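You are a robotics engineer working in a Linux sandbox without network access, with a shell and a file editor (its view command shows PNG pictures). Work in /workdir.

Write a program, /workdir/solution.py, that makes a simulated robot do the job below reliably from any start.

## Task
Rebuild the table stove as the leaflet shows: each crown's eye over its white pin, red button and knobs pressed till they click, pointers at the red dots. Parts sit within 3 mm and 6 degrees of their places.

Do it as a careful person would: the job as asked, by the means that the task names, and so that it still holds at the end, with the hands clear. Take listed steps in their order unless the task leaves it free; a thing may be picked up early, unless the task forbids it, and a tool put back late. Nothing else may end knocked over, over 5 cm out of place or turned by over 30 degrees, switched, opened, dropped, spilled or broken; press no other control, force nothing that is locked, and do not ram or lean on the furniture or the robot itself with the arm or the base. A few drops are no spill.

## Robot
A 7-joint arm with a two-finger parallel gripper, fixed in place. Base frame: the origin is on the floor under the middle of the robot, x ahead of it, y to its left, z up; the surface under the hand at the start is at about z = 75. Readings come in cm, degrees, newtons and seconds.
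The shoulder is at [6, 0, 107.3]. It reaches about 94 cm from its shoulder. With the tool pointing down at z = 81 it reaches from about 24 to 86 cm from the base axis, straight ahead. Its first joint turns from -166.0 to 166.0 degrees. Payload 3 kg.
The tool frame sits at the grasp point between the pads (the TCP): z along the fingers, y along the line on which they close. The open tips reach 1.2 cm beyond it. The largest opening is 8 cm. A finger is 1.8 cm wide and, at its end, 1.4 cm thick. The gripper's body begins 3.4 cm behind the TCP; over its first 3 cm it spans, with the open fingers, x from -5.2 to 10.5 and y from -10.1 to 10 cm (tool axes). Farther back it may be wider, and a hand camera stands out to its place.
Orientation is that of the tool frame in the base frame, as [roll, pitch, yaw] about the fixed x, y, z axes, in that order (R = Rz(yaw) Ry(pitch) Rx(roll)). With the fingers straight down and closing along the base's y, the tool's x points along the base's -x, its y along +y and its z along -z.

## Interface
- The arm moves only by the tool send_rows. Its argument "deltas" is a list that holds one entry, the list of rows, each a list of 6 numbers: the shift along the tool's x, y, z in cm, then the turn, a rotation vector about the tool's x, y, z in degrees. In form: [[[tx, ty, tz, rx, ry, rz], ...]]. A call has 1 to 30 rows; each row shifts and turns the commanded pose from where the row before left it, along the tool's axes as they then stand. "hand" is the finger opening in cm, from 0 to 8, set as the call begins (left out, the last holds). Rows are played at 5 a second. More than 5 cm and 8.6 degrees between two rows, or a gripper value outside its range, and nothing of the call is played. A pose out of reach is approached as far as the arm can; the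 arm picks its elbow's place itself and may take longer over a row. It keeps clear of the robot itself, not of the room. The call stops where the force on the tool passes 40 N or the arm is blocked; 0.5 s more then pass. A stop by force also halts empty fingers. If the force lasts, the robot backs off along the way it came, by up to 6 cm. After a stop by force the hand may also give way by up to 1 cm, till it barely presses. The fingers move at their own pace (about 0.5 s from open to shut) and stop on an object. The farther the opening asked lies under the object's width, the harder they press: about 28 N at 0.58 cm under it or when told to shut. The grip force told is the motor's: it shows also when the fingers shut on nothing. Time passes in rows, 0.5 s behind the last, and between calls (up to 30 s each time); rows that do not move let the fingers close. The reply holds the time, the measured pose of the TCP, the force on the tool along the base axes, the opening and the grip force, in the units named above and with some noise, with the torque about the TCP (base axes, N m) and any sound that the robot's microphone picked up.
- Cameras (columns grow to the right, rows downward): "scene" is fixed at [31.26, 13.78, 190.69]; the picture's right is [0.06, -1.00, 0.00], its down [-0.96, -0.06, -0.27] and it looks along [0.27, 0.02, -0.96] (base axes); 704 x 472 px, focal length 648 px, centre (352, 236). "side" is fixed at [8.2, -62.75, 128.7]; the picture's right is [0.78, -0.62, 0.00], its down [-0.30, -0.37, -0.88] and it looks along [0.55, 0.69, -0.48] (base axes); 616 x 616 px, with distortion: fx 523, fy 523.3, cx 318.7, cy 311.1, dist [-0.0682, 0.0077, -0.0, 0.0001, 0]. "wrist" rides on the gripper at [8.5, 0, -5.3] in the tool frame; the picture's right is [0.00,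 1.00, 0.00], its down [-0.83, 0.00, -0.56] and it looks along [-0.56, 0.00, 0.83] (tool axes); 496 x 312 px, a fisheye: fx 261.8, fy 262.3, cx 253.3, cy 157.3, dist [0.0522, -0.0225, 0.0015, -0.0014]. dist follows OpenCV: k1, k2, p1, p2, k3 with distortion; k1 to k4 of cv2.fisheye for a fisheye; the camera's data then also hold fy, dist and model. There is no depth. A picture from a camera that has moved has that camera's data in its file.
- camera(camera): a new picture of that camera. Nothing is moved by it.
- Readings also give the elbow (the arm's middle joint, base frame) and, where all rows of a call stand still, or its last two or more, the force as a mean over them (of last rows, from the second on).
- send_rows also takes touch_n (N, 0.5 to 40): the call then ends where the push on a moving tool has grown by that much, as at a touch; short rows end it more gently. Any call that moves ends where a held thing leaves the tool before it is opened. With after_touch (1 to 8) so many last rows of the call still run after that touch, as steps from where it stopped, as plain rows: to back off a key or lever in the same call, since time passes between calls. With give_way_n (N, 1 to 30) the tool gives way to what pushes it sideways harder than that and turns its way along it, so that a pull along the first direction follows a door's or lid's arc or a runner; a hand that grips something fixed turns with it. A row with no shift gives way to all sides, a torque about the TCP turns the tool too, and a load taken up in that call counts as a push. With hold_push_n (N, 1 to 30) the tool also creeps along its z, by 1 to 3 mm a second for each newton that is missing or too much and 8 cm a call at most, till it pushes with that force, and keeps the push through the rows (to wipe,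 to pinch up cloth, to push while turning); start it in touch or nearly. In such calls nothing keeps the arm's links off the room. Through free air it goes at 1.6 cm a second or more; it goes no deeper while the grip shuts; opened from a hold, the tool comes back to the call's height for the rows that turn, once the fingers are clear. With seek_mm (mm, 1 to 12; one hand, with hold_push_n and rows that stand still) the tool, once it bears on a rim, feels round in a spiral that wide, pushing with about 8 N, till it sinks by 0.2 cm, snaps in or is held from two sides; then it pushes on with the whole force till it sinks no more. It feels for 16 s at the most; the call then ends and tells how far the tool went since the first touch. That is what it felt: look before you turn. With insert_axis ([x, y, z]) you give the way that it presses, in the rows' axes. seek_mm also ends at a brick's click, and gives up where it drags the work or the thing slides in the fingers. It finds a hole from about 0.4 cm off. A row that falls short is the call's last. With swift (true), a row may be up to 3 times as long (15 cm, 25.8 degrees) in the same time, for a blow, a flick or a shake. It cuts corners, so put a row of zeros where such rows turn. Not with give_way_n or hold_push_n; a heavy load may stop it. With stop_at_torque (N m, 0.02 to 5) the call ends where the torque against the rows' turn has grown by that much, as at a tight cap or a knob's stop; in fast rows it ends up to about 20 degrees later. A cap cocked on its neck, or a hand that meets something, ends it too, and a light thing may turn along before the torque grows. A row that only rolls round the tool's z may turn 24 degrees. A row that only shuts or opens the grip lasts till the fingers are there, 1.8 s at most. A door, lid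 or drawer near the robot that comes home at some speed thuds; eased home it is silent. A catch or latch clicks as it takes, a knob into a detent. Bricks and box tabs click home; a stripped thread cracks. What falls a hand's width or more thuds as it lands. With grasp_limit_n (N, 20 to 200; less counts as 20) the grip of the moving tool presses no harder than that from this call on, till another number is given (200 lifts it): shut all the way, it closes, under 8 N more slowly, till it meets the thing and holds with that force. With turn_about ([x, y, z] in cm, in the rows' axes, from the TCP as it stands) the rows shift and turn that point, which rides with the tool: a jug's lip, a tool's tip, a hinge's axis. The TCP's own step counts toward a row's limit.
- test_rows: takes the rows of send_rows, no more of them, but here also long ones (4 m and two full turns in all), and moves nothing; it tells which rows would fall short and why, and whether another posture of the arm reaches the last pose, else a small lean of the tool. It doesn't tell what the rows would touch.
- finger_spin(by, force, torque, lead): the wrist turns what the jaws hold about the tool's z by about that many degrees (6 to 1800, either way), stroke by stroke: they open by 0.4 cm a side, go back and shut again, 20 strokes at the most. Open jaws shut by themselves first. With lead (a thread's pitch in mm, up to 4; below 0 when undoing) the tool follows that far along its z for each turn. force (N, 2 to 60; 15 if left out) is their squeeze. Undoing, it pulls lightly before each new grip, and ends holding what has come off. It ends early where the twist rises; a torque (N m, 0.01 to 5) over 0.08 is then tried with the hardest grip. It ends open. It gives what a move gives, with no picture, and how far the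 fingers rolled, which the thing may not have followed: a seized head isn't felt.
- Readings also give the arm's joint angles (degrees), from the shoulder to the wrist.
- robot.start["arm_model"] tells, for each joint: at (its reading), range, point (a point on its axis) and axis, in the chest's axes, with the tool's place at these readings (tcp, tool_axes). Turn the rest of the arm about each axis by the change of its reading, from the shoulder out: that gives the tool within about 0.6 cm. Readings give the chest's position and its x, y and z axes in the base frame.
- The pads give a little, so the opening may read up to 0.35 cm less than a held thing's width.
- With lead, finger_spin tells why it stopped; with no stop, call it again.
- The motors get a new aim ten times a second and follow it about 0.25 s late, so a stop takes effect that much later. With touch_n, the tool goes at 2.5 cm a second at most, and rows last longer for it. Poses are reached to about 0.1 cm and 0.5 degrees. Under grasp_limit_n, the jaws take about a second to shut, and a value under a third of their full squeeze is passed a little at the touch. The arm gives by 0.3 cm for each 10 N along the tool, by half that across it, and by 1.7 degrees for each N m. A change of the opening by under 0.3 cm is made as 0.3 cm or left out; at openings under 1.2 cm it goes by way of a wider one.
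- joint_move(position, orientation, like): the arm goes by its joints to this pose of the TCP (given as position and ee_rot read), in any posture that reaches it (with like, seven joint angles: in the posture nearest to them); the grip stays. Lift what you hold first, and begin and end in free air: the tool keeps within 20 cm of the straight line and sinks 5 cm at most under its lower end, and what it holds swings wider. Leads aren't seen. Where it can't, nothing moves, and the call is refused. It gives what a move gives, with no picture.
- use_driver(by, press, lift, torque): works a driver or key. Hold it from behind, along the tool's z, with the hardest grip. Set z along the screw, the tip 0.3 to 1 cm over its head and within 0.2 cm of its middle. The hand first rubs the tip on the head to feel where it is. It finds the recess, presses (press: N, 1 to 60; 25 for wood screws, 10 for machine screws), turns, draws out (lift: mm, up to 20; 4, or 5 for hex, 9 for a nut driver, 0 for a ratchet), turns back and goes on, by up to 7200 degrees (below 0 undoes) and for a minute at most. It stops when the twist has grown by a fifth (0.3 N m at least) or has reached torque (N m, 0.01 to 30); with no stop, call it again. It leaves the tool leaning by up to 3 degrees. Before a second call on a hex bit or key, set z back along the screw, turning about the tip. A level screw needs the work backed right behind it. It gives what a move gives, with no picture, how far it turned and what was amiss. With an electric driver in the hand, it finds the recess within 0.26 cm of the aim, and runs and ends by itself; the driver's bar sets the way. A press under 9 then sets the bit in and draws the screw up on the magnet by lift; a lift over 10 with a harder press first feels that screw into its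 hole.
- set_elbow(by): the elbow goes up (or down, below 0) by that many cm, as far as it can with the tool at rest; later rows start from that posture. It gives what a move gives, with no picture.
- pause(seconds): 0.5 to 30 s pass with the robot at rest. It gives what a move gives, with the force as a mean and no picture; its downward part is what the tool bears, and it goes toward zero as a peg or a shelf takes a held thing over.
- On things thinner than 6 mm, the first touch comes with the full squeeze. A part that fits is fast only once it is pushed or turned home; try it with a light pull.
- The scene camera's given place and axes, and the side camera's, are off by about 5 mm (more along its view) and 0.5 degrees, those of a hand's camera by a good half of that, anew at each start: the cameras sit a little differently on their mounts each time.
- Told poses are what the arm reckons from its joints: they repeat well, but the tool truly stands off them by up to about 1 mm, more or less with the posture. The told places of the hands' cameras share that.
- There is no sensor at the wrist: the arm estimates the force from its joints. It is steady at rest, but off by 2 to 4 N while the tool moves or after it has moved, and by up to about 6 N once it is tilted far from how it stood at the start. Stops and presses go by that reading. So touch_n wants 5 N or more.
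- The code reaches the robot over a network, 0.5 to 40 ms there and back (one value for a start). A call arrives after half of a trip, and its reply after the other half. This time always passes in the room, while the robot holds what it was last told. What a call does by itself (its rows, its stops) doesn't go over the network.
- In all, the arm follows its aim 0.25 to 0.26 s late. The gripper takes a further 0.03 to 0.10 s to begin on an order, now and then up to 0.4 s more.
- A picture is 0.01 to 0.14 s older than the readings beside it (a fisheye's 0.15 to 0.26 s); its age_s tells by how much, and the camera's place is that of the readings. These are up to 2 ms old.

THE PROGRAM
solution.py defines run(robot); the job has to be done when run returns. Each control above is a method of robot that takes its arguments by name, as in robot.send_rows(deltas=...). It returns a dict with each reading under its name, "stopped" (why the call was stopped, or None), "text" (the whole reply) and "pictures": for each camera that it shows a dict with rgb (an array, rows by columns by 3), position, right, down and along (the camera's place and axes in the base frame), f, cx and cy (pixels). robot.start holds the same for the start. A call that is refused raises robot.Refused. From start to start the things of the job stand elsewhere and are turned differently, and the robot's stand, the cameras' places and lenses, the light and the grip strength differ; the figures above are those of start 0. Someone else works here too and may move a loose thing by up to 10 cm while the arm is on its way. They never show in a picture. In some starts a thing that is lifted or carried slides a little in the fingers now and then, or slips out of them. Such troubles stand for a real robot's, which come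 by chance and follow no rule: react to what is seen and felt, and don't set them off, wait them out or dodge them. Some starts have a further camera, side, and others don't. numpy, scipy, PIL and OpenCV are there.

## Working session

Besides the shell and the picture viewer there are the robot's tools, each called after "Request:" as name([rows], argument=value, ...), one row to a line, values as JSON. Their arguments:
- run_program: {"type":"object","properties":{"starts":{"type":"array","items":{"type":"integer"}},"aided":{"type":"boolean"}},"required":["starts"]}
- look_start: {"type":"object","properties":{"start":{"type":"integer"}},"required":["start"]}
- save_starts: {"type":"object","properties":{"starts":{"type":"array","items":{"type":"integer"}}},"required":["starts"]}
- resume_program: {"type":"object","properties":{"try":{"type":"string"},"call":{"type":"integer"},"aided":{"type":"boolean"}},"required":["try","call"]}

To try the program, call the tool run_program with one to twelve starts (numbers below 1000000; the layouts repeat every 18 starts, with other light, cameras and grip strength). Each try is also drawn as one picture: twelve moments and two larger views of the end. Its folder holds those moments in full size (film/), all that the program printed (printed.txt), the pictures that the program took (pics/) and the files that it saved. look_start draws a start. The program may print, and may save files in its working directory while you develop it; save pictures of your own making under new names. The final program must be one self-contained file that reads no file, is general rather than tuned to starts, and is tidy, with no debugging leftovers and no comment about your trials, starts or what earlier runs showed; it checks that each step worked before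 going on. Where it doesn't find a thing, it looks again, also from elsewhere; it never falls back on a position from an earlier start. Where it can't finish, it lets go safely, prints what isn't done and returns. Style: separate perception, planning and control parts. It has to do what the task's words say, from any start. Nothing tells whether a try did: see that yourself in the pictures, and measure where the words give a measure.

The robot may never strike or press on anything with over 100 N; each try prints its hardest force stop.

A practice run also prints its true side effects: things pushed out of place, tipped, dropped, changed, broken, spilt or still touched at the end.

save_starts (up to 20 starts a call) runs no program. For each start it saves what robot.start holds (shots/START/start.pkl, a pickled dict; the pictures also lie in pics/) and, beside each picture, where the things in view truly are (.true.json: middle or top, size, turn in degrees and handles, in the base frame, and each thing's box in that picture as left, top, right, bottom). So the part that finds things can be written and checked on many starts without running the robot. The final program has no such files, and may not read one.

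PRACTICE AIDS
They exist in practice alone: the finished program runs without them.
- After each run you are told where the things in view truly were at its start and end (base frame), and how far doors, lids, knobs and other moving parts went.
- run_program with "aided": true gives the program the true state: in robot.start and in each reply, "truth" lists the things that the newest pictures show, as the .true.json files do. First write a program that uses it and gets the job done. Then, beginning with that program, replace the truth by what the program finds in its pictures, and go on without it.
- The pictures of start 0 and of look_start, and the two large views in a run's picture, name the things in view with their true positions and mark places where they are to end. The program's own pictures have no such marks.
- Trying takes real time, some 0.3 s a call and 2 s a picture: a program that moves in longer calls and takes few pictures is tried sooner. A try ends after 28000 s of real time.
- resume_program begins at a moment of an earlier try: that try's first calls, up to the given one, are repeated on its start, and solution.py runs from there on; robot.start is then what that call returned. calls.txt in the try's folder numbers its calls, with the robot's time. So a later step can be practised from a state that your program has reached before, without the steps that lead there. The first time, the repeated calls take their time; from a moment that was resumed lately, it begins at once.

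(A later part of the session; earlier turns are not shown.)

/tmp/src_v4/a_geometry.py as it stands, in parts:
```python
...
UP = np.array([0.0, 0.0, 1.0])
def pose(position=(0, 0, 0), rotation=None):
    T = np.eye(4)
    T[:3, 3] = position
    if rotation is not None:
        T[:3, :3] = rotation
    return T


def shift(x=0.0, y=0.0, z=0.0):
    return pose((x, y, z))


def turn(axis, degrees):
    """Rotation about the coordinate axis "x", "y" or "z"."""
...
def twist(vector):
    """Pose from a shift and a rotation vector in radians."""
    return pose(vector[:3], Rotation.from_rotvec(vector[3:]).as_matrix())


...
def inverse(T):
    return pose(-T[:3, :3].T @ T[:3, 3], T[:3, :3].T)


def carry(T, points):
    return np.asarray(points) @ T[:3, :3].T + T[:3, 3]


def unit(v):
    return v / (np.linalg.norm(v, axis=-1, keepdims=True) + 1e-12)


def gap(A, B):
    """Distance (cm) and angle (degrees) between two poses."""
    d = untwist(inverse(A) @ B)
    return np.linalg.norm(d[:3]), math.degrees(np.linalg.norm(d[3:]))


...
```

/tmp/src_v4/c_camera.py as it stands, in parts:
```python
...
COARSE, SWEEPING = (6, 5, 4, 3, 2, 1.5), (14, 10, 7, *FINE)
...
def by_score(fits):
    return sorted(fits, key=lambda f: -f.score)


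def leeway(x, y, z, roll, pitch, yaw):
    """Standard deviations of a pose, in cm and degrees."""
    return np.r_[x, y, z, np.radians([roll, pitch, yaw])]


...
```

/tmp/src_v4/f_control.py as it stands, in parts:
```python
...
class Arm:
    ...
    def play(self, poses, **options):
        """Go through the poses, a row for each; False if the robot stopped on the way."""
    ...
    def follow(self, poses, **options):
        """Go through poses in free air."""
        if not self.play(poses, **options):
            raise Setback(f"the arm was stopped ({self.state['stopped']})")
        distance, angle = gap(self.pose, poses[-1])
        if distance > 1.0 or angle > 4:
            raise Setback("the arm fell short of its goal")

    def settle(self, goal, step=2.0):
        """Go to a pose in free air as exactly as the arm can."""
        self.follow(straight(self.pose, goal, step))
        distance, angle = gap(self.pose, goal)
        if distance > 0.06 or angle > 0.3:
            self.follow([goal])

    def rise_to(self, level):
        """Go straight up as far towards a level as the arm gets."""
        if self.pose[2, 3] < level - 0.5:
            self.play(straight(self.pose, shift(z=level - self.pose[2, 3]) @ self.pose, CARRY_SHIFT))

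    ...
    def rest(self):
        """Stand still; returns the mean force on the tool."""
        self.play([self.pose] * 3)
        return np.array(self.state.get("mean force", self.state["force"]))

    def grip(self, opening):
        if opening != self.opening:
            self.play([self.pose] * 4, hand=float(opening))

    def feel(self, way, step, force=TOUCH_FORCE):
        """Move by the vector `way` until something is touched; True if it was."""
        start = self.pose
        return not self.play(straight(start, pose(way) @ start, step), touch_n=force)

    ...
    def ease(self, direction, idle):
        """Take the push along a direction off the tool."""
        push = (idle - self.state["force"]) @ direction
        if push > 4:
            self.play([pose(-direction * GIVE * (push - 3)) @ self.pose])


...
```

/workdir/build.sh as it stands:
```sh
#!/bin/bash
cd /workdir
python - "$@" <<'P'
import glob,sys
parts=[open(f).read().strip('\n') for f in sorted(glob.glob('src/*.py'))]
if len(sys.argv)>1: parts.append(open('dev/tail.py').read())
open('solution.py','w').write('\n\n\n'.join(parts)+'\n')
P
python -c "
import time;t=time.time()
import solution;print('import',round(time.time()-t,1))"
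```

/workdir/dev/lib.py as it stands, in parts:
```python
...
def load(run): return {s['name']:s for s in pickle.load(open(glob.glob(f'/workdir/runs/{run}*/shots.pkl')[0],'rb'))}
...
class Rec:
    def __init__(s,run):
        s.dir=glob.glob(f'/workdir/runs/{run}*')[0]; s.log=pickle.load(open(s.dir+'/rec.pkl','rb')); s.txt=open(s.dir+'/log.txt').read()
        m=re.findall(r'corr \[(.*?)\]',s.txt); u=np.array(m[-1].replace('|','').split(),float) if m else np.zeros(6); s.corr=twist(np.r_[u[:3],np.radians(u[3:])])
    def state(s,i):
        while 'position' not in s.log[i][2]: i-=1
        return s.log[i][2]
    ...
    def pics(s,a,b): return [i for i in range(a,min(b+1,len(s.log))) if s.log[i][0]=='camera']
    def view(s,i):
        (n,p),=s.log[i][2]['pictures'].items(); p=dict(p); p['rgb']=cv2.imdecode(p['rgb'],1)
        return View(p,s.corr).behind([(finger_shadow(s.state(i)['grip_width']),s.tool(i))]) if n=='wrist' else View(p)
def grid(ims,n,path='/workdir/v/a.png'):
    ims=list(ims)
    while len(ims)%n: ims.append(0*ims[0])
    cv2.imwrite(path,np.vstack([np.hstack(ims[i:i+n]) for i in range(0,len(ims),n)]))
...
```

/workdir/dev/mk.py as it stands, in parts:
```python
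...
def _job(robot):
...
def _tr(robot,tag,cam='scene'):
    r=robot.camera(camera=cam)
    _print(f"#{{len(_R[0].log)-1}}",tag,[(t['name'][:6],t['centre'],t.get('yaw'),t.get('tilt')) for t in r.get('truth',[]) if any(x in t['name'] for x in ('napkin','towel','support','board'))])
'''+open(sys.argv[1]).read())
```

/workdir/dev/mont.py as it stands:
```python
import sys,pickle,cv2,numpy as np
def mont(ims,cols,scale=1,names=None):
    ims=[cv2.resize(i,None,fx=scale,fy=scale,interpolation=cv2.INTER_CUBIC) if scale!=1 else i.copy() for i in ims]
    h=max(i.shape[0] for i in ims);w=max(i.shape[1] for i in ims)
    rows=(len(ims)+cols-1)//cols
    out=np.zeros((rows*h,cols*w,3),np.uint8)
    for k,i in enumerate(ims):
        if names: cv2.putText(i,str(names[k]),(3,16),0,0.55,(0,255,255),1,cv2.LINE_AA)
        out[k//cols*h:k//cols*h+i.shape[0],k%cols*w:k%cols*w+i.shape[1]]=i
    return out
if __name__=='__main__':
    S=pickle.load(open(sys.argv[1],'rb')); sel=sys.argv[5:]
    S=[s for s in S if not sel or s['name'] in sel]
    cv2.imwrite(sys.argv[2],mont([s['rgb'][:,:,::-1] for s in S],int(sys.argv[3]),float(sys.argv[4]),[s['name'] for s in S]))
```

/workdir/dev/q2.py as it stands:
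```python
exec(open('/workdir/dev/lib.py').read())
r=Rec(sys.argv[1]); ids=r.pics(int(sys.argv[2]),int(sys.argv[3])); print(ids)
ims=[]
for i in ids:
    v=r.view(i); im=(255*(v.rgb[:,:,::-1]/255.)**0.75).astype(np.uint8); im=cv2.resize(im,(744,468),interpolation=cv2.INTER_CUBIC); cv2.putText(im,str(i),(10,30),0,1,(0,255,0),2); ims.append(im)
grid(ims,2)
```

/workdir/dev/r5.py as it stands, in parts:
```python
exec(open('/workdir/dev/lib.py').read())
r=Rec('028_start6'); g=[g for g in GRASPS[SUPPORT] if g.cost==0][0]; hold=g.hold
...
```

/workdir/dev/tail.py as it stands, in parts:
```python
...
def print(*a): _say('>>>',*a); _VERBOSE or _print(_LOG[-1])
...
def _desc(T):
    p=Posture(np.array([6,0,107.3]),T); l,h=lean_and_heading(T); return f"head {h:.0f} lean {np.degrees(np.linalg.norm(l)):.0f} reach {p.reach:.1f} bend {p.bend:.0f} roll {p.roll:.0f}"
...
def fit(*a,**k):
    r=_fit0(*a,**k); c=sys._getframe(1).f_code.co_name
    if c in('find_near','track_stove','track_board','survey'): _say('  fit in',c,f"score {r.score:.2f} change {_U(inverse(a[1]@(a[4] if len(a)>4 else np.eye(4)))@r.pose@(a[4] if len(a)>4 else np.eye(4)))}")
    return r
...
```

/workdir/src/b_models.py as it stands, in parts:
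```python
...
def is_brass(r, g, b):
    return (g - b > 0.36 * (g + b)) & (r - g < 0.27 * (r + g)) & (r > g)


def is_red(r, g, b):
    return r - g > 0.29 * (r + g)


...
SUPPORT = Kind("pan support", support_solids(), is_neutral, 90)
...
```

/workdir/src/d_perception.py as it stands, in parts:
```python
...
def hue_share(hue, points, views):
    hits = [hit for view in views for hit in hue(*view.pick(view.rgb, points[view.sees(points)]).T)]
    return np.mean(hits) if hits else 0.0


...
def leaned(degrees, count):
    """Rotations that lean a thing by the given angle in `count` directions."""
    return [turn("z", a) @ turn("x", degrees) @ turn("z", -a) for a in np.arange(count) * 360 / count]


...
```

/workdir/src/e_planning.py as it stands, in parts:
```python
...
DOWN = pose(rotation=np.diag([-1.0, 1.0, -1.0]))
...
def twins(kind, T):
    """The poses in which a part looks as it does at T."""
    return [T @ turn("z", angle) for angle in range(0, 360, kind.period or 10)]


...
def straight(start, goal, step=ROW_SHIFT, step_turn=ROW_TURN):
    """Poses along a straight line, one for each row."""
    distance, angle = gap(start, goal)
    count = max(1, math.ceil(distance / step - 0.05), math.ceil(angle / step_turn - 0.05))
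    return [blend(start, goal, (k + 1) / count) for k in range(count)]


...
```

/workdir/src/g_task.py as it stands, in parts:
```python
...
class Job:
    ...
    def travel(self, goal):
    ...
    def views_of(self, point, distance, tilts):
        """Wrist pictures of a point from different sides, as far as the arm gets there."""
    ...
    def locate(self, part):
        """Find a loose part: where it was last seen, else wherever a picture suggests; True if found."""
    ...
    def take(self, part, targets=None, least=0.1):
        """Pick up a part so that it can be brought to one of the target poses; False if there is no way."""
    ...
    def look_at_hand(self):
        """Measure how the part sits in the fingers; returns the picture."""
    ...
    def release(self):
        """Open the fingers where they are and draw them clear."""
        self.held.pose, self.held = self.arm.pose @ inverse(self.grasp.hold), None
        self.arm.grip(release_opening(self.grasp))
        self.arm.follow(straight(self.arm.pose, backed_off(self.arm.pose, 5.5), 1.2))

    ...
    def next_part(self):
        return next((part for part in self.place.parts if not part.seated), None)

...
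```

Request:
resume_program(try="029_start15", call=269, aided=true)

```text
start 15: the program ran to its end; ended at 443 s after 38 calls; force stops 0; side effects: linen napkin was pushed out of place; picture: runs/030_start15/film.png
truly, at the start (base frame, cm): cream table stove middle [62.7, 21.0, 80.0], turned -90.0 degrees; steel drip ring middle [56.5, 56.0, 76.9], turned -90.0 degrees; large brass crown middle [77.4, 44.4, 77.2], turned -115.0 degrees; large black burner lid middle [68.2, 44.6, 76.9], turned -90.0 degrees; round pan support middle [73.5, 56.2, 78.5], turned -100.0 degrees; steel drip ring middle [48.5, -18.9, 76.6], turned -17.0 degrees; small brass crown middle [77.4, -2.4, 77.2], turned -65.0 degrees; small black burner lid middle [68.2, -2.6, 76.9], turned -90.0 degrees; round pan support middle [77.8, -22.6, 78.0], turned -68.0 degrees; black stove knob middle [60.5, 44.6, 77.4], turned -60.0 degrees; black stove knob middle [61.5, -9.2, 77.4], turned 6.0 degrees; red spark button middle [53.5, -4.9, 77.1], turned -132.0 degrees; grey stove board middle [65.7, 21.0, 75.6], turned -90.0 degrees
truly, at the end (base frame, cm): cream table stove middle [62.7, 21.0, 80.0], turned -90.0 degrees; steel drip ring middle [65.1, 29.8, 82.4], turned -161.0 degrees; large brass crown middle [65.6, 29.8, 83.2], turned -90.0 degrees; large black burner lid middle [65.1, 29.8, 84.3], turned -85.0 degrees; round pan support middle [65.1, 29.8, 84.0], turned 0.0 degrees; steel drip ring middle [65.1, 12.2, 82.4], turned 18.0 degrees; small brass crown middle [65.6, 12.2, 83.2], turned -90.0 degrees; small black burner lid middle [64.9, 12.1, 84.3], turned -141.0 degrees; round pan support middle [43.3, -15.9, 77.4], turned -90.0 degrees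; black stove knob middle [60.5, 44.6, 77.4], turned -60.0 degrees; black stove knob middle [61.5, -9.2, 77.4], turned 6.0 degrees; red spark button middle [53.5, -4.9, 77.1], turned -132.0 degrees; yellow napkin middle [57.0, -19.3, 76.9], its own corners [[53.6, -29.5, 75.1], [71.1, -20.2, 76.3], [68.3, -10.1, 76.3], [58.1, -26.8, 75.1]], 34% lying open; grey stove board middle [65.7, 21.0, 75.6], turned -90.0 degrees
state 029_start15@269
#7 start [('round ', [65.1, 29.8, 84.0], 0.0, 0), ('round ', [77.8, -22.6, 78.0], -68.0, 7), ('yellow', [91.1, -19.9, 76.5], None, None)]
#16 t414 >>> True
#19 lifted [('round ', [65.1, 29.8, 84.0], 0.0, 0), ('round ', [77.8, -22.7, 82.4], -68.0, 6), ('yellow', [90.5, -20.0, 77.3], None, None)]
head -134 lean 0 reach 30.8 bend 10 roll 100
#21 carried [('round ', [65.1, 29.8, 84.0], 0.0, 0), ('round ', [43.4, -15.8, 82.6], -91.0, 1), ('yellow', [57.2, -19.1, 77.8], None, None)]
#29 down [('round ', [65.1, 29.8, 84.0], 0.0, 0), ('round ', [43.3, -15.9, 77.4], -90.0, 1), ('yellow', [57.0, -19.3, 76.9], None, None)]
#38 w [('round ', [65.1, 29.8, 84.0], 0.0, 0), ('round ', [43.3, -15.9, 77.4], -90.0, 1), ('yellow', [57.0, -19.3, 76.9], None, None), ('grey s', [65.7, 21.0, 75.6], -90.0, 0)]
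```

```bash
cd /workdir; export OMP_NUM_THREADS=1 OPENBLAS_NUM_THREADS=1; python dev/q2.py 030_start15 24 38
```

```text
[29, 34, 37, 38]
```

View /workdir/v/a.png

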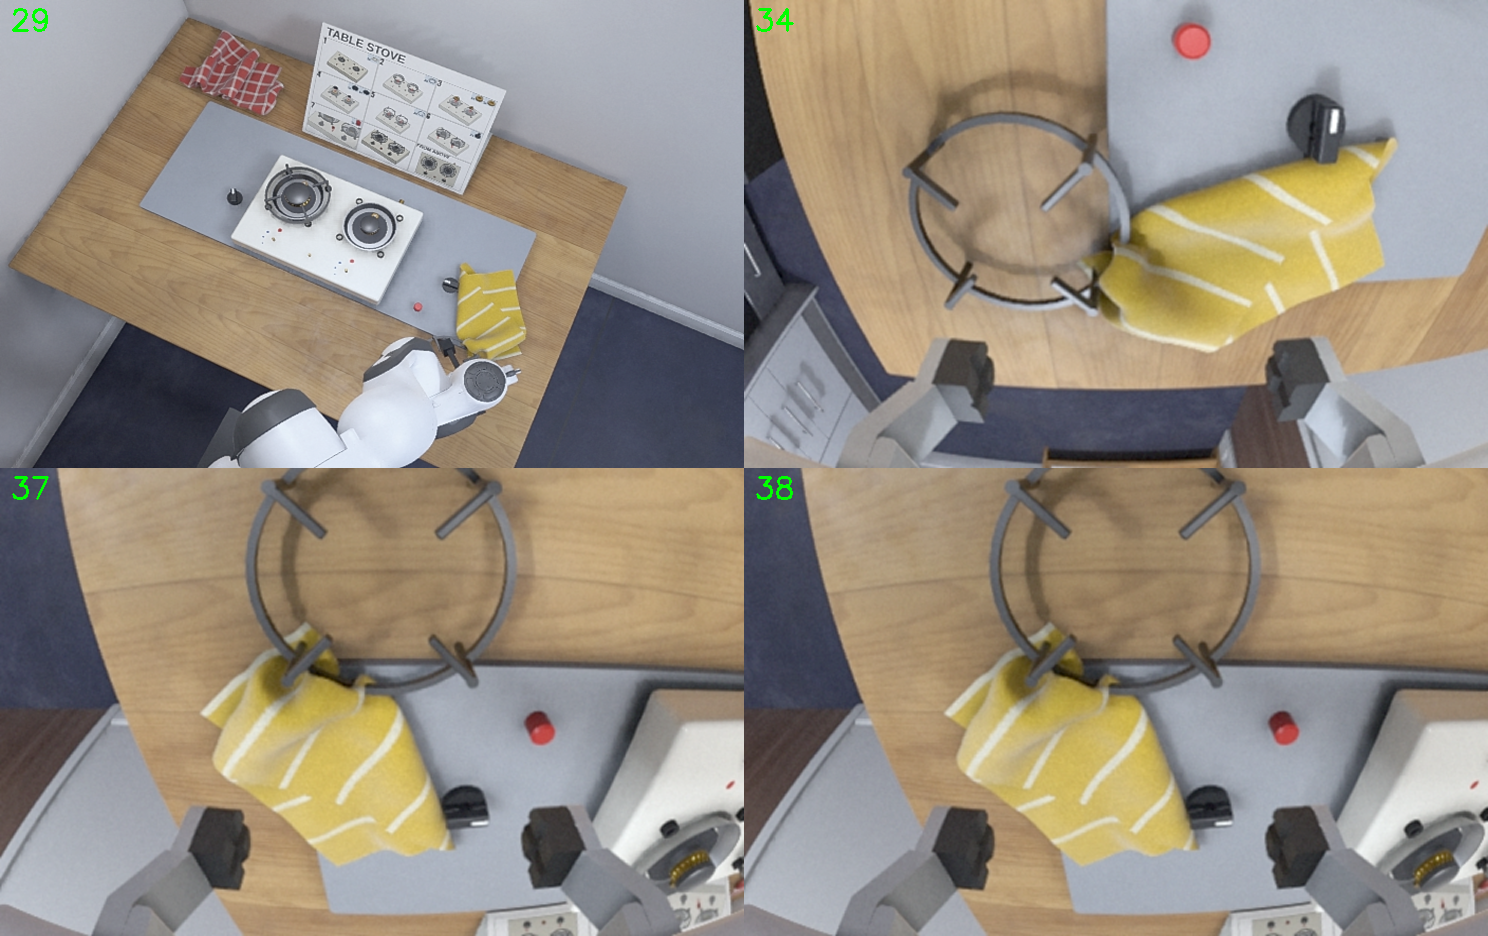

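```bash
cd /workdir; export OMP_NUM_THREADS=1 OPENBLAS_NUM_THREADS=1; cat > dev/x2.py <<'E'
def _run(robot):
    j=_job(robot); a=j.arm; w=j.place; part=j.next_part(); B=w.board
    part.pose=B@shift(36.7,-22.4,-1.2)
    G=B@shift(39.5,-10.5,1.3)@turn('z',90)@turn('y',0)@DOWN
    _print(_desc(G)); a.grip(6.0)
    j.travel(shift(z=7)@G); idle=a.rest()
    _print(a.feel(-UP*7.5,0.3,7),a.pose[:3,3]); a.ease(-UP,idle); _tr(robot,'down','wrist')
    a.grip(0.0); _print(a.width); _tr(robot,'shut','wrist'); a.play([shift(z=0.5)@a.pose]); T=a.pose; idle=a.rest()
    d=B[:3,:3]@unit(np.array([-0.15,1,0]))
    for k in range(1,11):
        a.play(straight(a.pose,pose(d*1.5*k)@T,0.3),touch_n=20); _tr(robot,f'{k} {a.width} {np.round(a.state["force"]-idle,1)} {a.state["stopped"]}','wrist')
    _tr(robot,'end')
E
python dev/mk.py dev/x2.py 029_start15@269
```

```text
(no output)
```

Request:
resume_program(try="030_start15", call=307, aided=true)

```text
start 15: the program ran to its end; ended at 473 s after 31 calls; force stops 0; side effects: none; picture: runs/031_start15/film.png
truly, at the start (base frame, cm): cream table stove middle [62.7, 21.0, 80.0], turned -90.0 degrees; steel drip ring middle [56.5, 56.0, 76.9], turned -90.0 degrees; large brass crown middle [77.4, 44.4, 77.2], turned -115.0 degrees; large black burner lid middle [68.2, 44.6, 76.9], turned -90.0 degrees; round pan support middle [73.5, 56.2, 78.5], turned -100.0 degrees; steel drip ring middle [48.5, -18.9, 76.6], turned -17.0 degrees; small brass crown middle [77.4, -2.4, 77.2], turned -65.0 degrees; small black burner lid middle [68.2, -2.6, 76.9], turned -90.0 degrees; round pan support middle [77.8, -22.6, 78.0], turned -68.0 degrees; black stove knob middle [60.5, 44.6, 77.4], turned -60.0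 degrees; black stove knob middle [61.5, -9.2, 77.4], turned 6.0 degrees; red spark button middle [53.5, -4.9, 77.1], turned -132.0 degrees; grey stove board middle [65.7, 21.0, 75.6], turned -90.0 degrees
truly, at the end (base frame, cm): cream table stove middle [62.7, 21.0, 80.0], turned -90.0 degrees; steel drip ring middle [65.1, 29.8, 82.4], turned -161.0 degrees; large brass crown middle [65.6, 29.8, 83.2], turned -90.0 degrees; large black burner lid middle [65.1, 29.8, 84.3], turned -85.0 degrees; round pan support middle [65.1, 29.8, 84.0], turned 0.0 degrees; steel drip ring middle [65.1, 12.2, 82.4], turned 18.0 degrees; small brass crown middle [65.6, 12.2, 83.2], turned -90.0 degrees; small black burner lid middle [64.9, 12.1, 84.3], turned -141.0 degrees; round pan support middle [77.7, -23.1, 78.0], turned -68.0 degrees; black stove knob middle [60.5, 44.6, 77.4], turned -60.0 degrees; black stove knob middle [61.5, -9.2, 77.4], turned 6.0 degrees; red spark button middle [53.5, -4.9, 77.1], turned -132.0 degrees; yellow napkin middle [90.9, -20.2, 76.3], its own corners [[95.5, -29.9, 75.1], [102.4, -14.3, 75.1], [91.6, -11.7, 75.2], [98.0, -25.4, 75.1]], 30% lying open; grey stove board middle [65.7, 21.0, 75.6], turned -90.0 degrees; table stove leaflet middle [93.9, 18.5, 88.3], turned -90.0 degrees
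 -23.1, 78.0], -68.0, 7), ('yellow', [90.9, -20.2, 76.3], None, None), ('grey s', [65.7, 21.0, 75.6], -90.0, 0)]
0.0
#8 shut [('round ', [65.1, 29.8, 84.0], 0.0, 0), ('round ', [77.7, -23.1, 78.0], -68.0, 7), ('yellow', [90.9, -20.2, 76.3], None, None), ('grey s', [65.7, 21.0, 75.6], -90.0, 0)]
#12 1 0.0 [ 1.1 -0.6 -0.8] None [('round ', [65.1, 29.8, 84.0], 0.0, 0), ('round ', [77.7, -23.1, 78.0], -68.0, 7), ('yellow', [90.9, -20.2, 76.3], None, None), ('grey s', [65.7, 21.0, 75.6], -90.0, 0)]
#14 2 0.0 [ 1.1 -0.4 -0.9] None [('round ', [65.1, 29.8, 84.0], 0.0, 0), ('round ', [77.7, -23.1, 78.0], -68.0, 7), ('yellow', [90.9, -20.2, 76.3], None, None), ('grey s', [65.7, 21.0, 75.6], -90.0, 0)]
#16 3 0.0 [ 2.8 -0.5  0.6] None [('round ', [65.1, 29.8, 84.0], 0.0, 0), ('round ', [77.7, -23.1, 78.0], -68.0, 7), ('yellow', [90.9, -20.2, 76.3], None, None), ('grey s', [65.7, 21.0, 75.6], -90.0, 0)]
#18 4 0.0 [ 2.1 -1.5  0.5] None [('round ', [65.1, 29.8, 84.0], 0.0, 0), ('round ', [77.7, -23.1, 78.0], -68.0, 7), ('yellow', [90.9, -20.2, 76.3], None, None), ('grey s', [65.7, 21.0, 75.6], -90.0, 0)]
#20 5 0.0 [ 1.1 -2.   1.1] None [('round ', [65.1, 29.8, 84.0], 0.0, 0), ('round ', [77.7, -23.1, 78.0], -68.0, 7), ('yellow', [90.9, -20.2, 76.3], None, None), ('grey s', [65.7, 21.0, 75.6], -90.0, 0)]
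#22 6 0.0 [ 1.4 -1.   0.3] None [('round ', [65.1, 29.8, 84.0], 0.0, 0), ('round ', [77.7, -23.1, 78.0], -68.0, 7), ('yellow', [90.9, -20.2, 76.3], None, None), ('grey s', [65.7, 21.0, 75.6], -90.0, 0)]
#24 7 0.0 [0.2 1.5 2.4] None [('round ', [65.1, 29.8, 84.0], 0.0, 0), ('round ', [77.7, -23.1, 78.0], -68.0, 7), ('yellow', [90.9, -20.2, 76.3], None, None), ('grey s', [65.7, 21.0, 75.6], -90.0, 0)]
#26 8 0.0 [ 1.7  0.7 -0.3] None [('round ', [65.1, 29.8, 84.0], 0.0, 0), ('round ', [77.7, -23.1, 78.0], -68.0, 7), ('yellow', [90.9, -20.2, 76.3], None, None), ('grey s', [65.7, 21.0, 75.6], -90.0, 0)]
#28 9 0.0 [1.6 2.4 2.1] None [('round ', [65.1, 29.8, 84.0], 0.0, 0), ('round ', [77.7, -23.1, 78.0], -68.0, 7), ('yellow', [90.9, -20.2, 76.3], None, None), ('grey s', [65.7, 21.0, 75.6], -90.0, 0)]
#30 10 0.0 [ 1.4  0.6 -1.1] None [('round ', [65.1, 29.8, 84.0], 0.0, 0), ('round ', [77.7, -23.1, 78.0], -68.0, 7), ('yellow', [90.9, -20.2, 76.3], None, None), ('grey s', [65.7, 21.0, 75.6], -90.0, 0)]
#31 end [('round ', [65.1, 29.8, 84.0], 0.0, 0), ('round ', [77.7, -23.1, 78.0], -68.0, 7), ('yellow', [90.9, -20.2, 76.3], None, None), ('grey s', [65.7, 21.0, 75.6], -90.0, 0)]
```

```bash
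cd /workdir; wc -l runs/030_start15/calls.txt runs/031_start15/calls.txt runs/029_start15/calls.txt; head -3 runs/030_start15/calls.txt; sed -n 266,274p runs/030_start15/calls.txt; tail -4 runs/030_start15/calls.txt; head -3 runs/031_start15/calls.txt;  tail -3 runs/031_start15/calls.txt; head -4 runs/031_start15/printed.txt | cut -c1-200; grep -c . runs/020_start15/calls.txt; head -2 runs/020_start15/calls.txt
```

```text
  307 runs/030_start15/calls.txt
  338 runs/031_start15/calls.txt
  672 runs/029_start15/calls.txt
 1317 total
1 5.0 s send_rows
2 6.9 s send_rows
3 6.9 s camera
266 384.8 s send_rows
267 386.5 s send_rows
268 387.6 s send_rows
269 387.6 s camera
270 390.9 s send_rows
271 392.0 s send_rows
272 392.0 s camera
273 394.9 s send_rows
274 396.0 s send_rows
304 442.0 s send_rows
305 443.1 s send_rows
306 443.1 s camera
307 443.1 s camera
1 5.0 s send_rows
2 6.9 s send_rows
3 6.9 s camera
336 472.7 s send_rows
337 472.7 s camera
338 472.7 s camera
state 029_start15@269
head 0 lean 0 reach 45.0 bend 21 roll -21
True [ 55.47 -18.75  77.44]
#6 down [('round ', [65.1, 29.8, 84.0], 0.0, 0), ('round ', [77.7, -23.1, 78.0], -68.0, 7), ('yellow', [90.9, -20.2, 76.3], None, None), ('grey s', [65.7, 21.0, 75.6], -90.0, 0)]
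54
1 3.3 s send_rows
2 5.2 s send_rows
```

```bash
cd /workdir; export OMP_NUM_THREADS=1 OPENBLAS_NUM_THREADS=1; sed -i "s/if any(x in t\['name'\] for x in ('napkin','towel','support','board'))/if any(x in t['name'] for x in ('napkin','towel','support','board')) and t['centre'][2]<83.9/" dev/mk.py; cat > dev/x2.py <<'E'
def _run(robot):
    j=_job(robot); a=j.arm; w=j.place; part=j.next_part(); B=w.board
    j.locate(part); _tr(robot,'start')
    side=np.sign(carry(inverse(B),part.middle)[0])
    target=B@shift(36.5*side,-22.6,-1.2)
    print(j.take(part)); j.look_at_hand()
    goal=min(twins(SUPPORT,target),key=lambda T:gap(T,part.pose)[1])@j.grasp.hold
    a.follow(straight(a.pose,shift(z=5.5)@goal,1.5,4)); j.look_at_hand()
    goal=min(twins(SUPPORT,target),key=lambda T:gap(T,part.pose)[1])@j.grasp.hold
    a.settle(shift(z=2.5)@goal); a.feel(-UP*2.7,0.3); j.release(); _tr(robot,'down')
    G=B@shift(39.5*side,-10.5,1.3)@turn('z',90)@turn('y',0)@DOWN
    _print(_desc(G)); a.grip(6.0)
    j.travel(shift(z=7)@G); idle=a.rest()
    _print(a.feel(-UP*7.5,0.3,7),a.pose[:3,3]); a.ease(-UP,idle); _tr(robot,'down','wrist')
    a.grip(0.0); _print(a.width); _tr(robot,'shut','wrist'); a.play([shift(z=0.5)@a.pose]); T=a.pose; idle=a.rest()
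    d=B[:3,:3]@unit(np.array([-0.15*side,1,0]))
    for k in range(1,11):
        a.play(straight(a.pose,pose(d*1.5*k)@T,0.3),touch_n=20); _tr(robot,f'{k} {a.width} {np.round(a.state["force"]-idle,1)} {a.state["stopped"]}','side' if k%2 else 'wrist')
    _tr(robot,'end')
E
python dev/mk.py dev/x2.py 029_start15@269
```

```text
(no output)
```

Request:
resume_program(try="029_start15", call=269, aided=true)

```text
start 15: the program ran to its end; ended at 472 s after 59 calls; force stops 0; side effects: linen napkin was pushed out of place; linen napkin is still touched; picture: runs/032_start15/film.png
truly, at the start (base frame, cm): cream table stove middle [62.7, 21.0, 80.0], turned -90.0 degrees; steel drip ring middle [56.5, 56.0, 76.9], turned -90.0 degrees; large brass crown middle [77.4, 44.4, 77.2], turned -115.0 degrees; large black burner lid middle [68.2, 44.6, 76.9], turned -90.0 degrees; round pan support middle [73.5, 56.2, 78.5], turned -100.0 degrees; steel drip ring middle [48.5, -18.9, 76.6], turned -17.0 degrees; small brass crown middle [77.4, -2.4, 77.2], turned -65.0 degrees; small black burner lid middle [68.2, -2.6, 76.9], turned -90.0 degrees; round pan support middle [77.8, -22.6, 78.0], turned -68.0 degrees; black stove knob middle [60.5, 44.6, 77.4], turned -60.0 degrees; black stove knob middle [61.5, -9.2, 77.4], turned 6.0 degrees; red spark button middle [53.5, -4.9, 77.1], turned -132.0 degrees; grey stove board middle [65.7, 21.0, 75.6], turned -90.0 degrees
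truly, at the end (base frame, cm): cream table stove middle [62.7, 21.0, 80.0], turned -90.0 degrees; steel drip ring middle [65.1, 29.8, 82.4], turned -161.0 degrees; large brass crown middle [65.6, 29.8, 83.2], turned -90.0 degrees; large black burner lid middle [65.1, 29.8, 84.3], turned -85.0 degrees; round pan support middle [65.1, 29.8, 84.0], turned 0.0 degrees; steel drip ring middle [65.1, 12.2, 82.4], turned 18.0 degrees; small brass crown middle [65.6, 12.2, 83.2], turned -90.0 degrees; small black burner lid middle [65.0, 12.1, 84.3], turned -141.0 degrees; round pan support middle [43.7, -16.3, 77.5], turned -92.0 degrees; black stove knob middle [60.5, 44.6, 77.4], turned -60.0 degrees; black stove knob middle [61.5, -9.2, 77.4], turned 6.0 degrees; red spark button middle [53.5, -4.9, 77.1], turned -132.0 degrees; yellow napkin middle [61.6, -19.2, 76.6], its own corners [[53.9, -30.2, 75.1], [74.9, -24.4, 75.2], [75.5, -11.0, 76.3], [60.5, -27.8, 75.9]], 40% lying open; grey stove board middle [65.7, 21.0, 75.6], turned -90.0 degrees; table stove leaflet middle [93.9, 18.5, 88.3], turned -90.0 degrees
state 029_start15@269
#7 start [('round ', [77.8, -22.6, 78.0], -68.0, 7), ('yellow', [91.1, -19.9, 76.5], None, None)]
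#16 t414 >>> True
#27 down [('round ', [43.2, -15.8, 77.4], -90.0, 1), ('yellow', [57.1, -19.2, 76.9], None, None)]
head 0 lean 0 reach 45.0 bend 21 roll -21
True [ 55.54 -18.72  77.7 ]
#34 down [('round ', [43.2, -15.8, 77.4], -90.0, 1), ('yellow', [57.1, -19.4, 76.7], None, None), ('grey s', [65.7, 21.0, 75.6], -90.0, 0)]
0.3
#36 shut [('round ', [43.2, -15.8, 77.4], -90.0, 1), ('yellow', [56.9, -19.8, 76.8], None, None), ('grey s', [65.7, 21.0, 75.6], -90.0, 0)]
#40 1 0.28 [-3.3 -1.   0.8] None [('round ', [43.7, -15.9, 77.5], -93.0, 1), ('yellow', [57.6, -19.8, 76.8], None, None), ('grey s', [65.7, 21.0, 75.6], -90.0, 0)]
#42 2 0.3 [-5.5 -1.4  0.3] None [('round ', [43.8, -16.0, 77.5], -91.0, 1), ('yellow', [58.2, -19.8, 76.8], None, None), ('grey s', [65.7, 21.0, 75.6], -90.0, 0)]
#44 3 0.3 [-6.7  0.1  0.4] None [('round ', [43.8, -16.0, 77.5], -91.0, 1), ('yellow', [58.5, -19.7, 76.7], None, None), ('grey s', [65.7, 21.0, 75.6], -90.0, 0)]
#46 4 0.3 [-6.5 -1.1 -0.1] None [('round ', [43.8, -16.0, 77.5], -91.0, 2), ('yellow', [58.6, -19.8, 76.7], None, None), ('grey s', [65.7, 21.0, 75.6], -90.0, 0)]
#48 5 0.32 [-10.4  -0.7   1.1] None [('round ', [43.8, -16.1, 77.5], -91.0, 2), ('yellow', [58.8, -19.8, 76.6], None, None), ('grey s', [65.7, 21.0, 75.6], -90.0, 0)]
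#50 6 0.3 [-7.   0.2  1. ] None [('round ', [43.8, -16.1, 77.5], -91.0, 2), ('yellow', [58.8, -19.8, 76.6], None, None), ('grey s', [65.7, 21.0, 75.6], -90.0, 0)]
#52 7 0.21 [-6.5 -0.   1.4] None [('round ', [43.8, -16.1, 77.5], -91.0, 2), ('yellow', [58.9, -19.9, 76.6], None, None), ('grey s', [65.7, 21.0, 75.6], -90.0, 0)]
#54 8 0.21 [-7.6 -1.4 -0. ] None [('round ', [43.9, -16.1, 77.5], -91.0, 2), ('yellow', [59.4, -19.8, 76.6], None, None), ('grey s', [65.7, 21.0, 75.6], -90.0, 0)]
#56 9 0.21 [-2.6 -1.5  0.3] None [('round ', [43.7, -16.4, 77.4], -92.0, 1), ('yellow', [60.8, -19.4, 76.6], None, None), ('grey s', [65.7, 21.0, 75.6], -90.0, 0)]
#58 10 0.21 [-4.6 -0.3  2.6] None [('round ', [43.7, -16.3, 77.5], -92.0, 1), ('yellow', [61.6, -19.2, 76.6], None, None), ('grey s', [65.7, 21.0, 75.6], -90.0, 0)]
#59 end [('round ', [43.7, -16.3, 77.5], -92.0, 1), ('yellow', [61.6, -19.2, 76.6], None, None), ('grey s', [65.7, 21.0, 75.6], -90.0, 0)]
```

```bash
cd /workdir; export OMP_NUM_THREADS=1 OPENBLAS_NUM_THREADS=1; cat > dev/q6.py <<'E'
exec(open('/workdir/dev/lib.py').read())
r=Rec(sys.argv[1]); ids=[int(x) for x in sys.argv[2:]]; ims=[]
for i in ids:
    v=r.view(i); im=(255*(v.rgb[:,:,::-1]/255.)**0.8).astype(np.uint8); im=cv2.resize(im,(560,352),interpolation=cv2.INTER_AREA); cv2.putText(im,str(i),(10,30),0,1,(0,255,0),2); ims.append(im)
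grid(ims,3)
E
python dev/q6.py 032_start15 36 42 46 50 54 58
```

```text
(no output)
```

View /workdir/v/a.png

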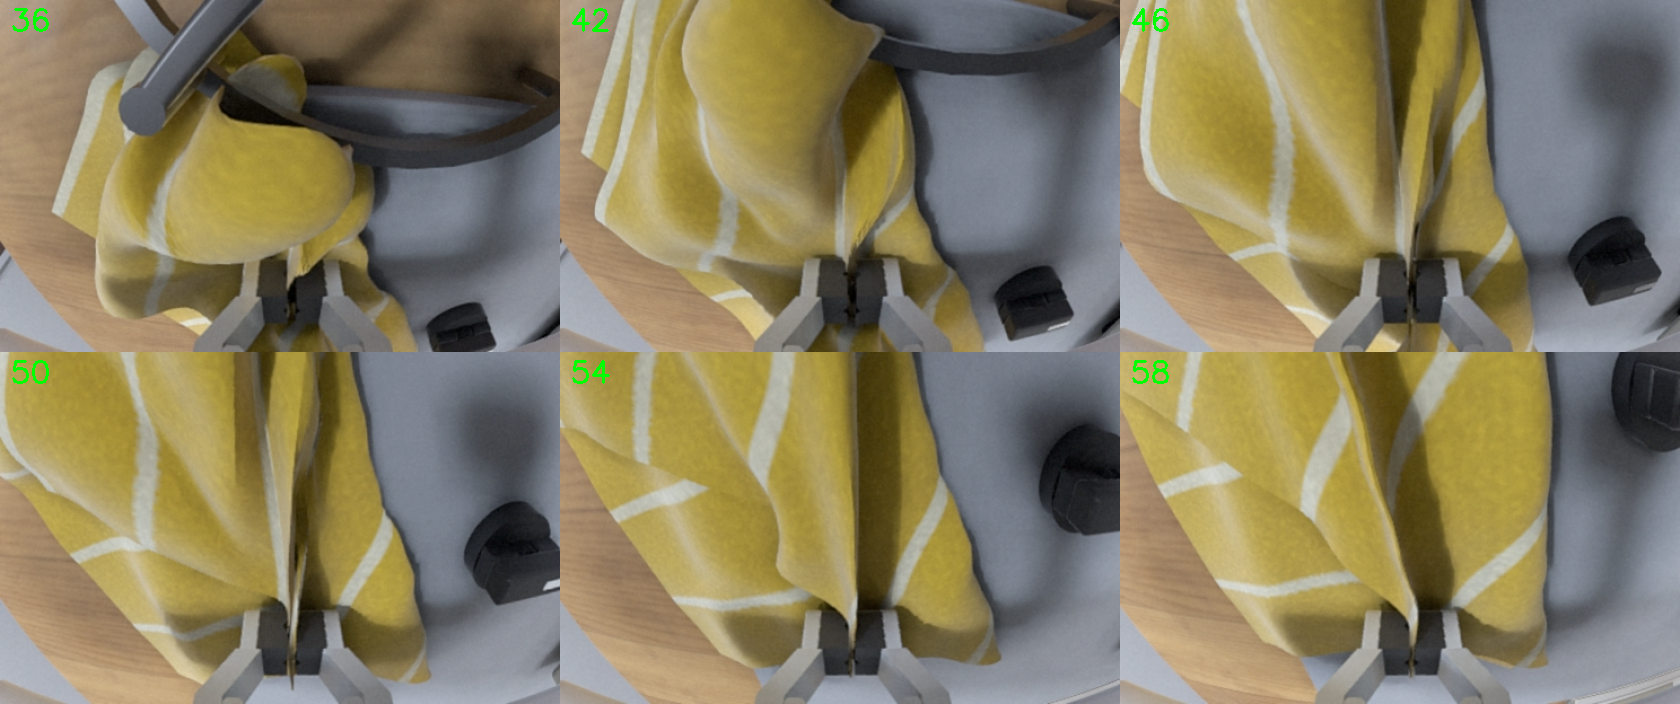

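```bash
cd /workdir; export OMP_NUM_THREADS=1 OPENBLAS_NUM_THREADS=1; python - <<'E'
s=open('/workdir/dev/x2.py').read()
s=s.replace("a.play([shift(z=0.5)@a.pose]); T=a.pose; idle=a.rest()","a.play([shift(z=0.4)@a.pose]); a.play([a.pose@turn('z',-8*k*side) for k in range(1,21)]); _tr(robot,f'twisted {a.state[\"force\"]} {a.roll}','wrist'); T=a.pose; idle=a.rest()")
s=s.replace("range(1,11)","range(1,13)").replace("'side' if k%2 else 'wrist'","'scene' if k%2 else 'wrist'")
s+="    a.grip(6.0); a.rise_to(95); j.views_of(carry(target,(0,14,2)),30,(0,)); _tr(robot,'w','wrist')\n"
open('/workdir/dev/x2.py','w').write(s)
E
python dev/mk.py dev/x2.py 029_start15@269
```

```text
(no output)
```

Request:
resume_program(try="029_start15", call=269, aided=true)

```text
start 15: the program ran to its end; ended at 484 s after 73 calls; force stops 0; side effects: linen napkin was pushed out of place; picture: runs/033_start15/film.png
truly, at the start (base frame, cm): cream table stove middle [62.7, 21.0, 80.0], turned -90.0 degrees; steel drip ring middle [56.5, 56.0, 76.9], turned -90.0 degrees; large brass crown middle [77.4, 44.4, 77.2], turned -115.0 degrees; large black burner lid middle [68.2, 44.6, 76.9], turned -90.0 degrees; round pan support middle [73.5, 56.2, 78.5], turned -100.0 degrees; steel drip ring middle [48.5, -18.9, 76.6], turned -17.0 degrees; small brass crown middle [77.4, -2.4, 77.2], turned -65.0 degrees; small black burner lid middle [68.2, -2.6, 76.9], turned -90.0 degrees; round pan support middle [77.8, -22.6, 78.0], turned -68.0 degrees; black stove knob middle [60.5, 44.6, 77.4], turned -60.0 degrees; black stove knob middle [61.5, -9.2, 77.4], turned 6.0 degrees; red spark button middle [53.5, -4.9, 77.1], turned -132.0 degrees; grey stove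 board middle [65.7, 21.0, 75.6], turned -90.0 degrees
truly, at the end (base frame, cm): cream table stove middle [62.7, 21.0, 80.0], turned -90.0 degrees; steel drip ring middle [65.2, 29.8, 82.4], turned -161.0 degrees; large brass crown middle [65.6, 29.8, 83.2], turned -90.0 degrees; large black burner lid middle [65.1, 29.8, 84.3], turned -85.0 degrees; round pan support middle [65.1, 29.8, 84.0], turned 0.0 degrees; steel drip ring middle [65.2, 12.2, 82.4], turned 18.0 degrees; small brass crown middle [65.6, 12.2, 83.2], turned -90.0 degrees; small black burner lid middle [65.0, 12.1, 84.3], turned -141.0 degrees; round pan support middle [52.0, -26.6, 77.4], turned -18.0 degrees; black stove knob middle [60.5, 44.6, 77.4], turned -60.0 degrees; black stove knob middle [60.2, -8.9, 77.4], turned -34.0 degrees; red spark button middle [53.6, -4.9, 77.1], turned -132.0 degrees; yellow napkin middle [73.8, -16.7, 77.0], its own corners [[78.4, -30.5, 75.1], [77.1, -3.9, 76.3], [59.0, -16.4, 77.6], [84.1, -15.5, 76.2]], 36% lying open
nd ', [43.2, -15.8, 77.4], -90.0, 1), ('yellow', [56.7, -20.3, 76.7], None, None), ('grey s', [65.7, 21.0, 75.6], -90.0, 0)]
#40 twisted [1.1, -1.1, 1.2] -168.8 [('round ', [47.3, -23.0, 77.4], -58.0, 1), ('yellow', [56.8, -18.9, 77.2], None, None), ('grey s', [65.7, 21.0, 75.6], -90.0, 0)]
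#43 1 0.18 [-1.5 -0.2 -1.2] None [('round ', [48.8, -23.7, 77.4], -46.0, 1), ('yellow', [57.8, -18.5, 77.3], None, None), ('grey s', [65.7, 21.0, 75.6], -90.0, 0)]
#45 2 0.18 [-2.5  1.9 -0.5] None [('round ', [50.4, -24.8, 77.4], -32.0, 1), ('yellow', [58.9, -18.3, 77.3], None, None), ('grey s', [65.7, 21.0, 75.6], -90.0, 0)]
#47 3 0.18 [-0.9 -0.1 -1.9] None [('round ', [50.7, -24.9, 77.4], -30.0, 1), ('yellow', [59.7, -18.3, 77.3], None, None), ('grey s', [65.7, 21.0, 75.6], -90.0, 0)]
#49 4 0.18 [-0.4 -0.4 -0.8] None [('round ', [50.8, -24.9, 77.4], -29.0, 1), ('yellow', [60.6, -18.2, 77.2], None, None), ('grey s', [65.7, 21.0, 75.6], -90.0, 0)]
#51 5 0.18 [-2.2 -0.8 -0.4] None [('round ', [50.8, -24.9, 77.4], -29.0, 1), ('yellow', [61.5, -18.2, 77.1], None, None), ('grey s', [65.7, 21.0, 75.6], -90.0, 0)]
#53 6 0.18 [-4.6 -2.1  0.8] None [('round ', [51.3, -25.0, 77.5], -25.0, 1), ('yellow', [62.6, -18.0, 77.0], None, None), ('grey s', [65.7, 21.0, 75.6], -90.0, 0)]
#55 7 0.21 [-7.4 -3.   0.7] None [('round ', [51.9, -25.6, 77.5], -19.0, 2), ('yellow', [63.7, -18.0, 76.9], None, None), ('grey s', [65.7, 21.0, 75.6], -90.0, 0)]
#57 8 0.21 [-12.7  -3.7   0.3] None [('round ', [52.3, -25.8, 77.5], -16.0, 1), ('yellow', [64.9, -17.9, 76.8], None, None), ('grey s', [65.7, 21.0, 75.6], -90.0, 0)]
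#59 9 0.18 [-1.9  1.5  0.1] None [('round ', [52.0, -26.6, 77.4], -18.0, 0), ('yellow', [68.5, -17.6, 77.0], None, None), ('grey s', [65.8, 21.0, 75.6], -90.0, 0)]
#61 10 0.18 [-0.7  0.3  0.1] None [('round ', [52.0, -26.6, 77.4], -18.0, 0), ('yellow', [69.5, -17.7, 77.0], None, None), ('grey s', [65.8, 21.0, 75.6], -90.0, 0)]
#63 11 0.18 [-0.6  0.   0.6] None [('round ', [52.0, -26.6, 77.4], -18.0, 0), ('yellow', [71.1, -17.5, 77.0], None, None), ('grey s', [65.8, 21.0, 75.6], -90.0, 0)]
#65 12 0.18 [-0.5  0.4 -1.8] None [('round ', [52.0, -26.6, 77.4], -18.0, 0), ('yellow', [72.5, -17.4, 77.0], None, None), ('grey s', [65.8, 21.0, 75.6], -90.0, 0)]
#66 end [('round ', [52.0, -26.6, 77.4], -18.0, 0), ('yellow', [72.5, -17.4, 77.0], None, None), ('grey s', [65.8, 21.0, 75.6], -90.0, 0)]
#73 w [('round ', [52.0, -26.6, 77.4], -18.0, 0), ('yellow', [73.8, -16.7, 77.0], None, None)]
```

```bash
cd /workdir; export OMP_NUM_THREADS=1 OPENBLAS_NUM_THREADS=1; python dev/q6.py 033_start15 40 45 53 57 61 73
```

```text
(no output)
```

View /workdir/v/a.png

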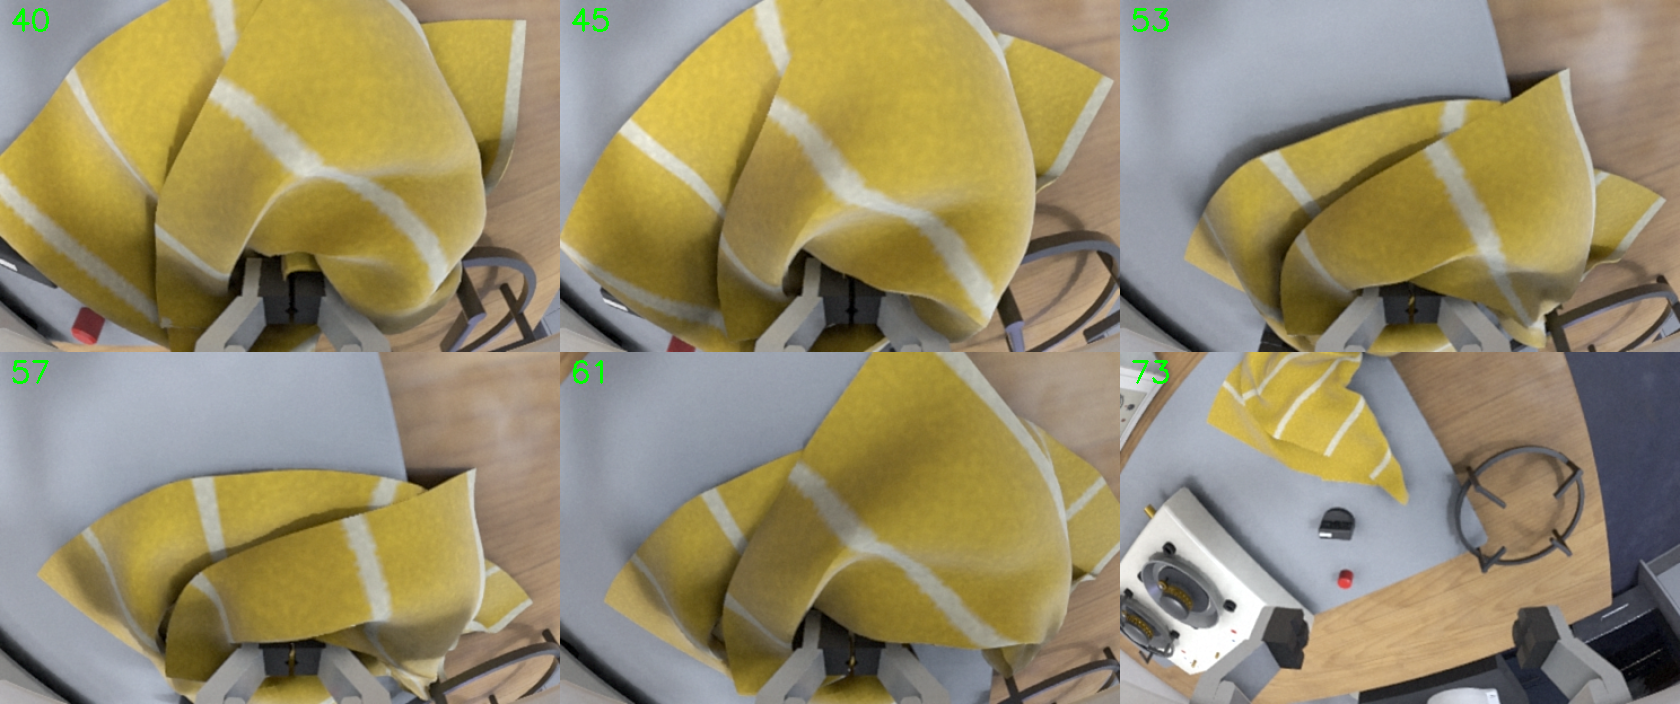

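```bash
cd /workdir; export OMP_NUM_THREADS=1 OPENBLAS_NUM_THREADS=1; cat > /tmp/a.py <<'E'
exec(open('/workdir/dev/lib.py').read())
def is_cloth(r,g,b): return is_red(r,g,b)|is_brass(r,g,b)
a=np.radians(np.arange(0,360,2)); rim=np.c_[7*np.cos(a),7*np.sin(a),2.1+0*a]
ims=[]
for d in sorted(glob.glob('runs/02[2389]_*'))+['runs/011_start1']:
    try: r=Rec(os.path.basename(d)+'/../'+os.path.basename(d)) if False else None
    except Exception: pass
    r=Rec.__new__(Rec); r.dir=d; r.txt=open(d+'/log.txt').read()
    L=re.findall(r'#(\d+) t\d+ examine (\w+) pan support at .*? -> True \((\S+) (\S+) (\S+) yaw (\S+) lean (\S+)\)',r.txt)[:2]
    if not L: continue
    r.log=pickle.load(open(d+'/rec.pkl','rb')); m=re.findall(r'corr \[(.*?)\]',r.txt); u=np.array(m[-1].replace('|','').split(),float); r.corr=twist(np.r_[u[:3],np.radians(u[3:])])
    for c,n,x,y,z,yaw,lean in L:
        vs=[r.view(i) for i in r.pics(0,int(c))[-2:]]
        G=shift(float(x),float(y),float(z))@turn('z',float(yaw))
        f=by_score(fit(SUPPORT.model,G@l,vs,leeway(.5,.5,.5,4,4,3),reaches=COARSE) for l in [np.eye(4),*leaned(float(lean),8)])[0]
        pts=carry(f.pose,rim); sh=[hue_share(is_cloth,pts,[v]) for v in vs]
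        print(d[5:],n,c,round(f.score,2),np.round(sh,3))
        if max(sh)>0.01 and len(ims)<12:
            for v in vs:
                im=(255*(v.rgb[:,:,::-1]/255.)**0.8).astype(np.uint8); m=is_cloth(*v.rgb.transpose(2,0,1)); im2=im.copy(); im2[m]=(im2[m]*0.5+np.array([127,0,0])).astype(np.uint8); cv2.putText(im2,d[5:],(5,20),0,.6,(0,255,0),2); ims.append(im2)
grid(ims,3)
E
python /tmp/a.py
```

```text
022_start3 left 377 0.78 [0. 0.]
022_start3 right 415 0.8 [0. 0.]
022_start4 left 352 0.82 [0. 0.]
022_start4 right 388 0.74 [0. 0.]
022_start5 left 254 0.79 [0. 0.]
022_start5 right 299 0.8 [0. 0.]
022_start6 left 295 0.74 [0. 0.]
022_start6 right 338 0.74 [0. 0.]
022_start8 left 594 0.78 [0. 0.]
022_start8 right 632 0.8 [0. 0.]
022_start9 left 340 0.81 [0. 0.]
023_start10 left 276 0.74 [0. 0.]
023_start10 right 321 0.75 [0. 0.]
023_start11 left 267 0.76 [0. 0.]
023_start11 right 302 0.79 [0. 0.]
023_start12 left 293 0.77 [0. 0.]
023_start12 right 338 0.73 [0. 0.]
023_start4 left 274 0.78 [0. 0.]
023_start4 right 310 0.75 [0. 0.]
023_start6 left 259 0.76 [0. 0.]
023_start9 left 277 0.79 [0. 0.]
023_start9 right 322 0.83 [0. 0.]
028_start10 left 313 0.73 [0. 0.]
028_start10 right 346 0.79 [0. 0.]
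028_start12 left 274 0.75 [0. 0.]
028_start12 right 309 0.78 [0. 0.]
028_start14 left 263 0.78 [0. 0.]
028_start14 right 299 0.79 [0. 0.]
028_start16 left 249 0.75 [0. 0.]
028_start16 right 284 0.82 [0. 0.]
028_start17 left 240 0.78 [0. 0.]
028_start17 right 275 0.83 [0.006 0.   ]
028_start6 left 239 0.81 [0. 0.]
028_start6 right 274 0.77 [0. 0.]
029_start15 left 241 0.76 [0. 0.]
029_start15 right 275 0.74 [0.022 0.   ]
029_start2 left 356 0.83 [0. 0.]
029_start2 right 392 0.69 [0.083 0.05 ]
029_start7 left 259 0.54 [0.056 0.178]
029_start7 left 306 0.56 [0.1   0.111]
011_start1 right 29 0.66 [0.089 0.072]
```

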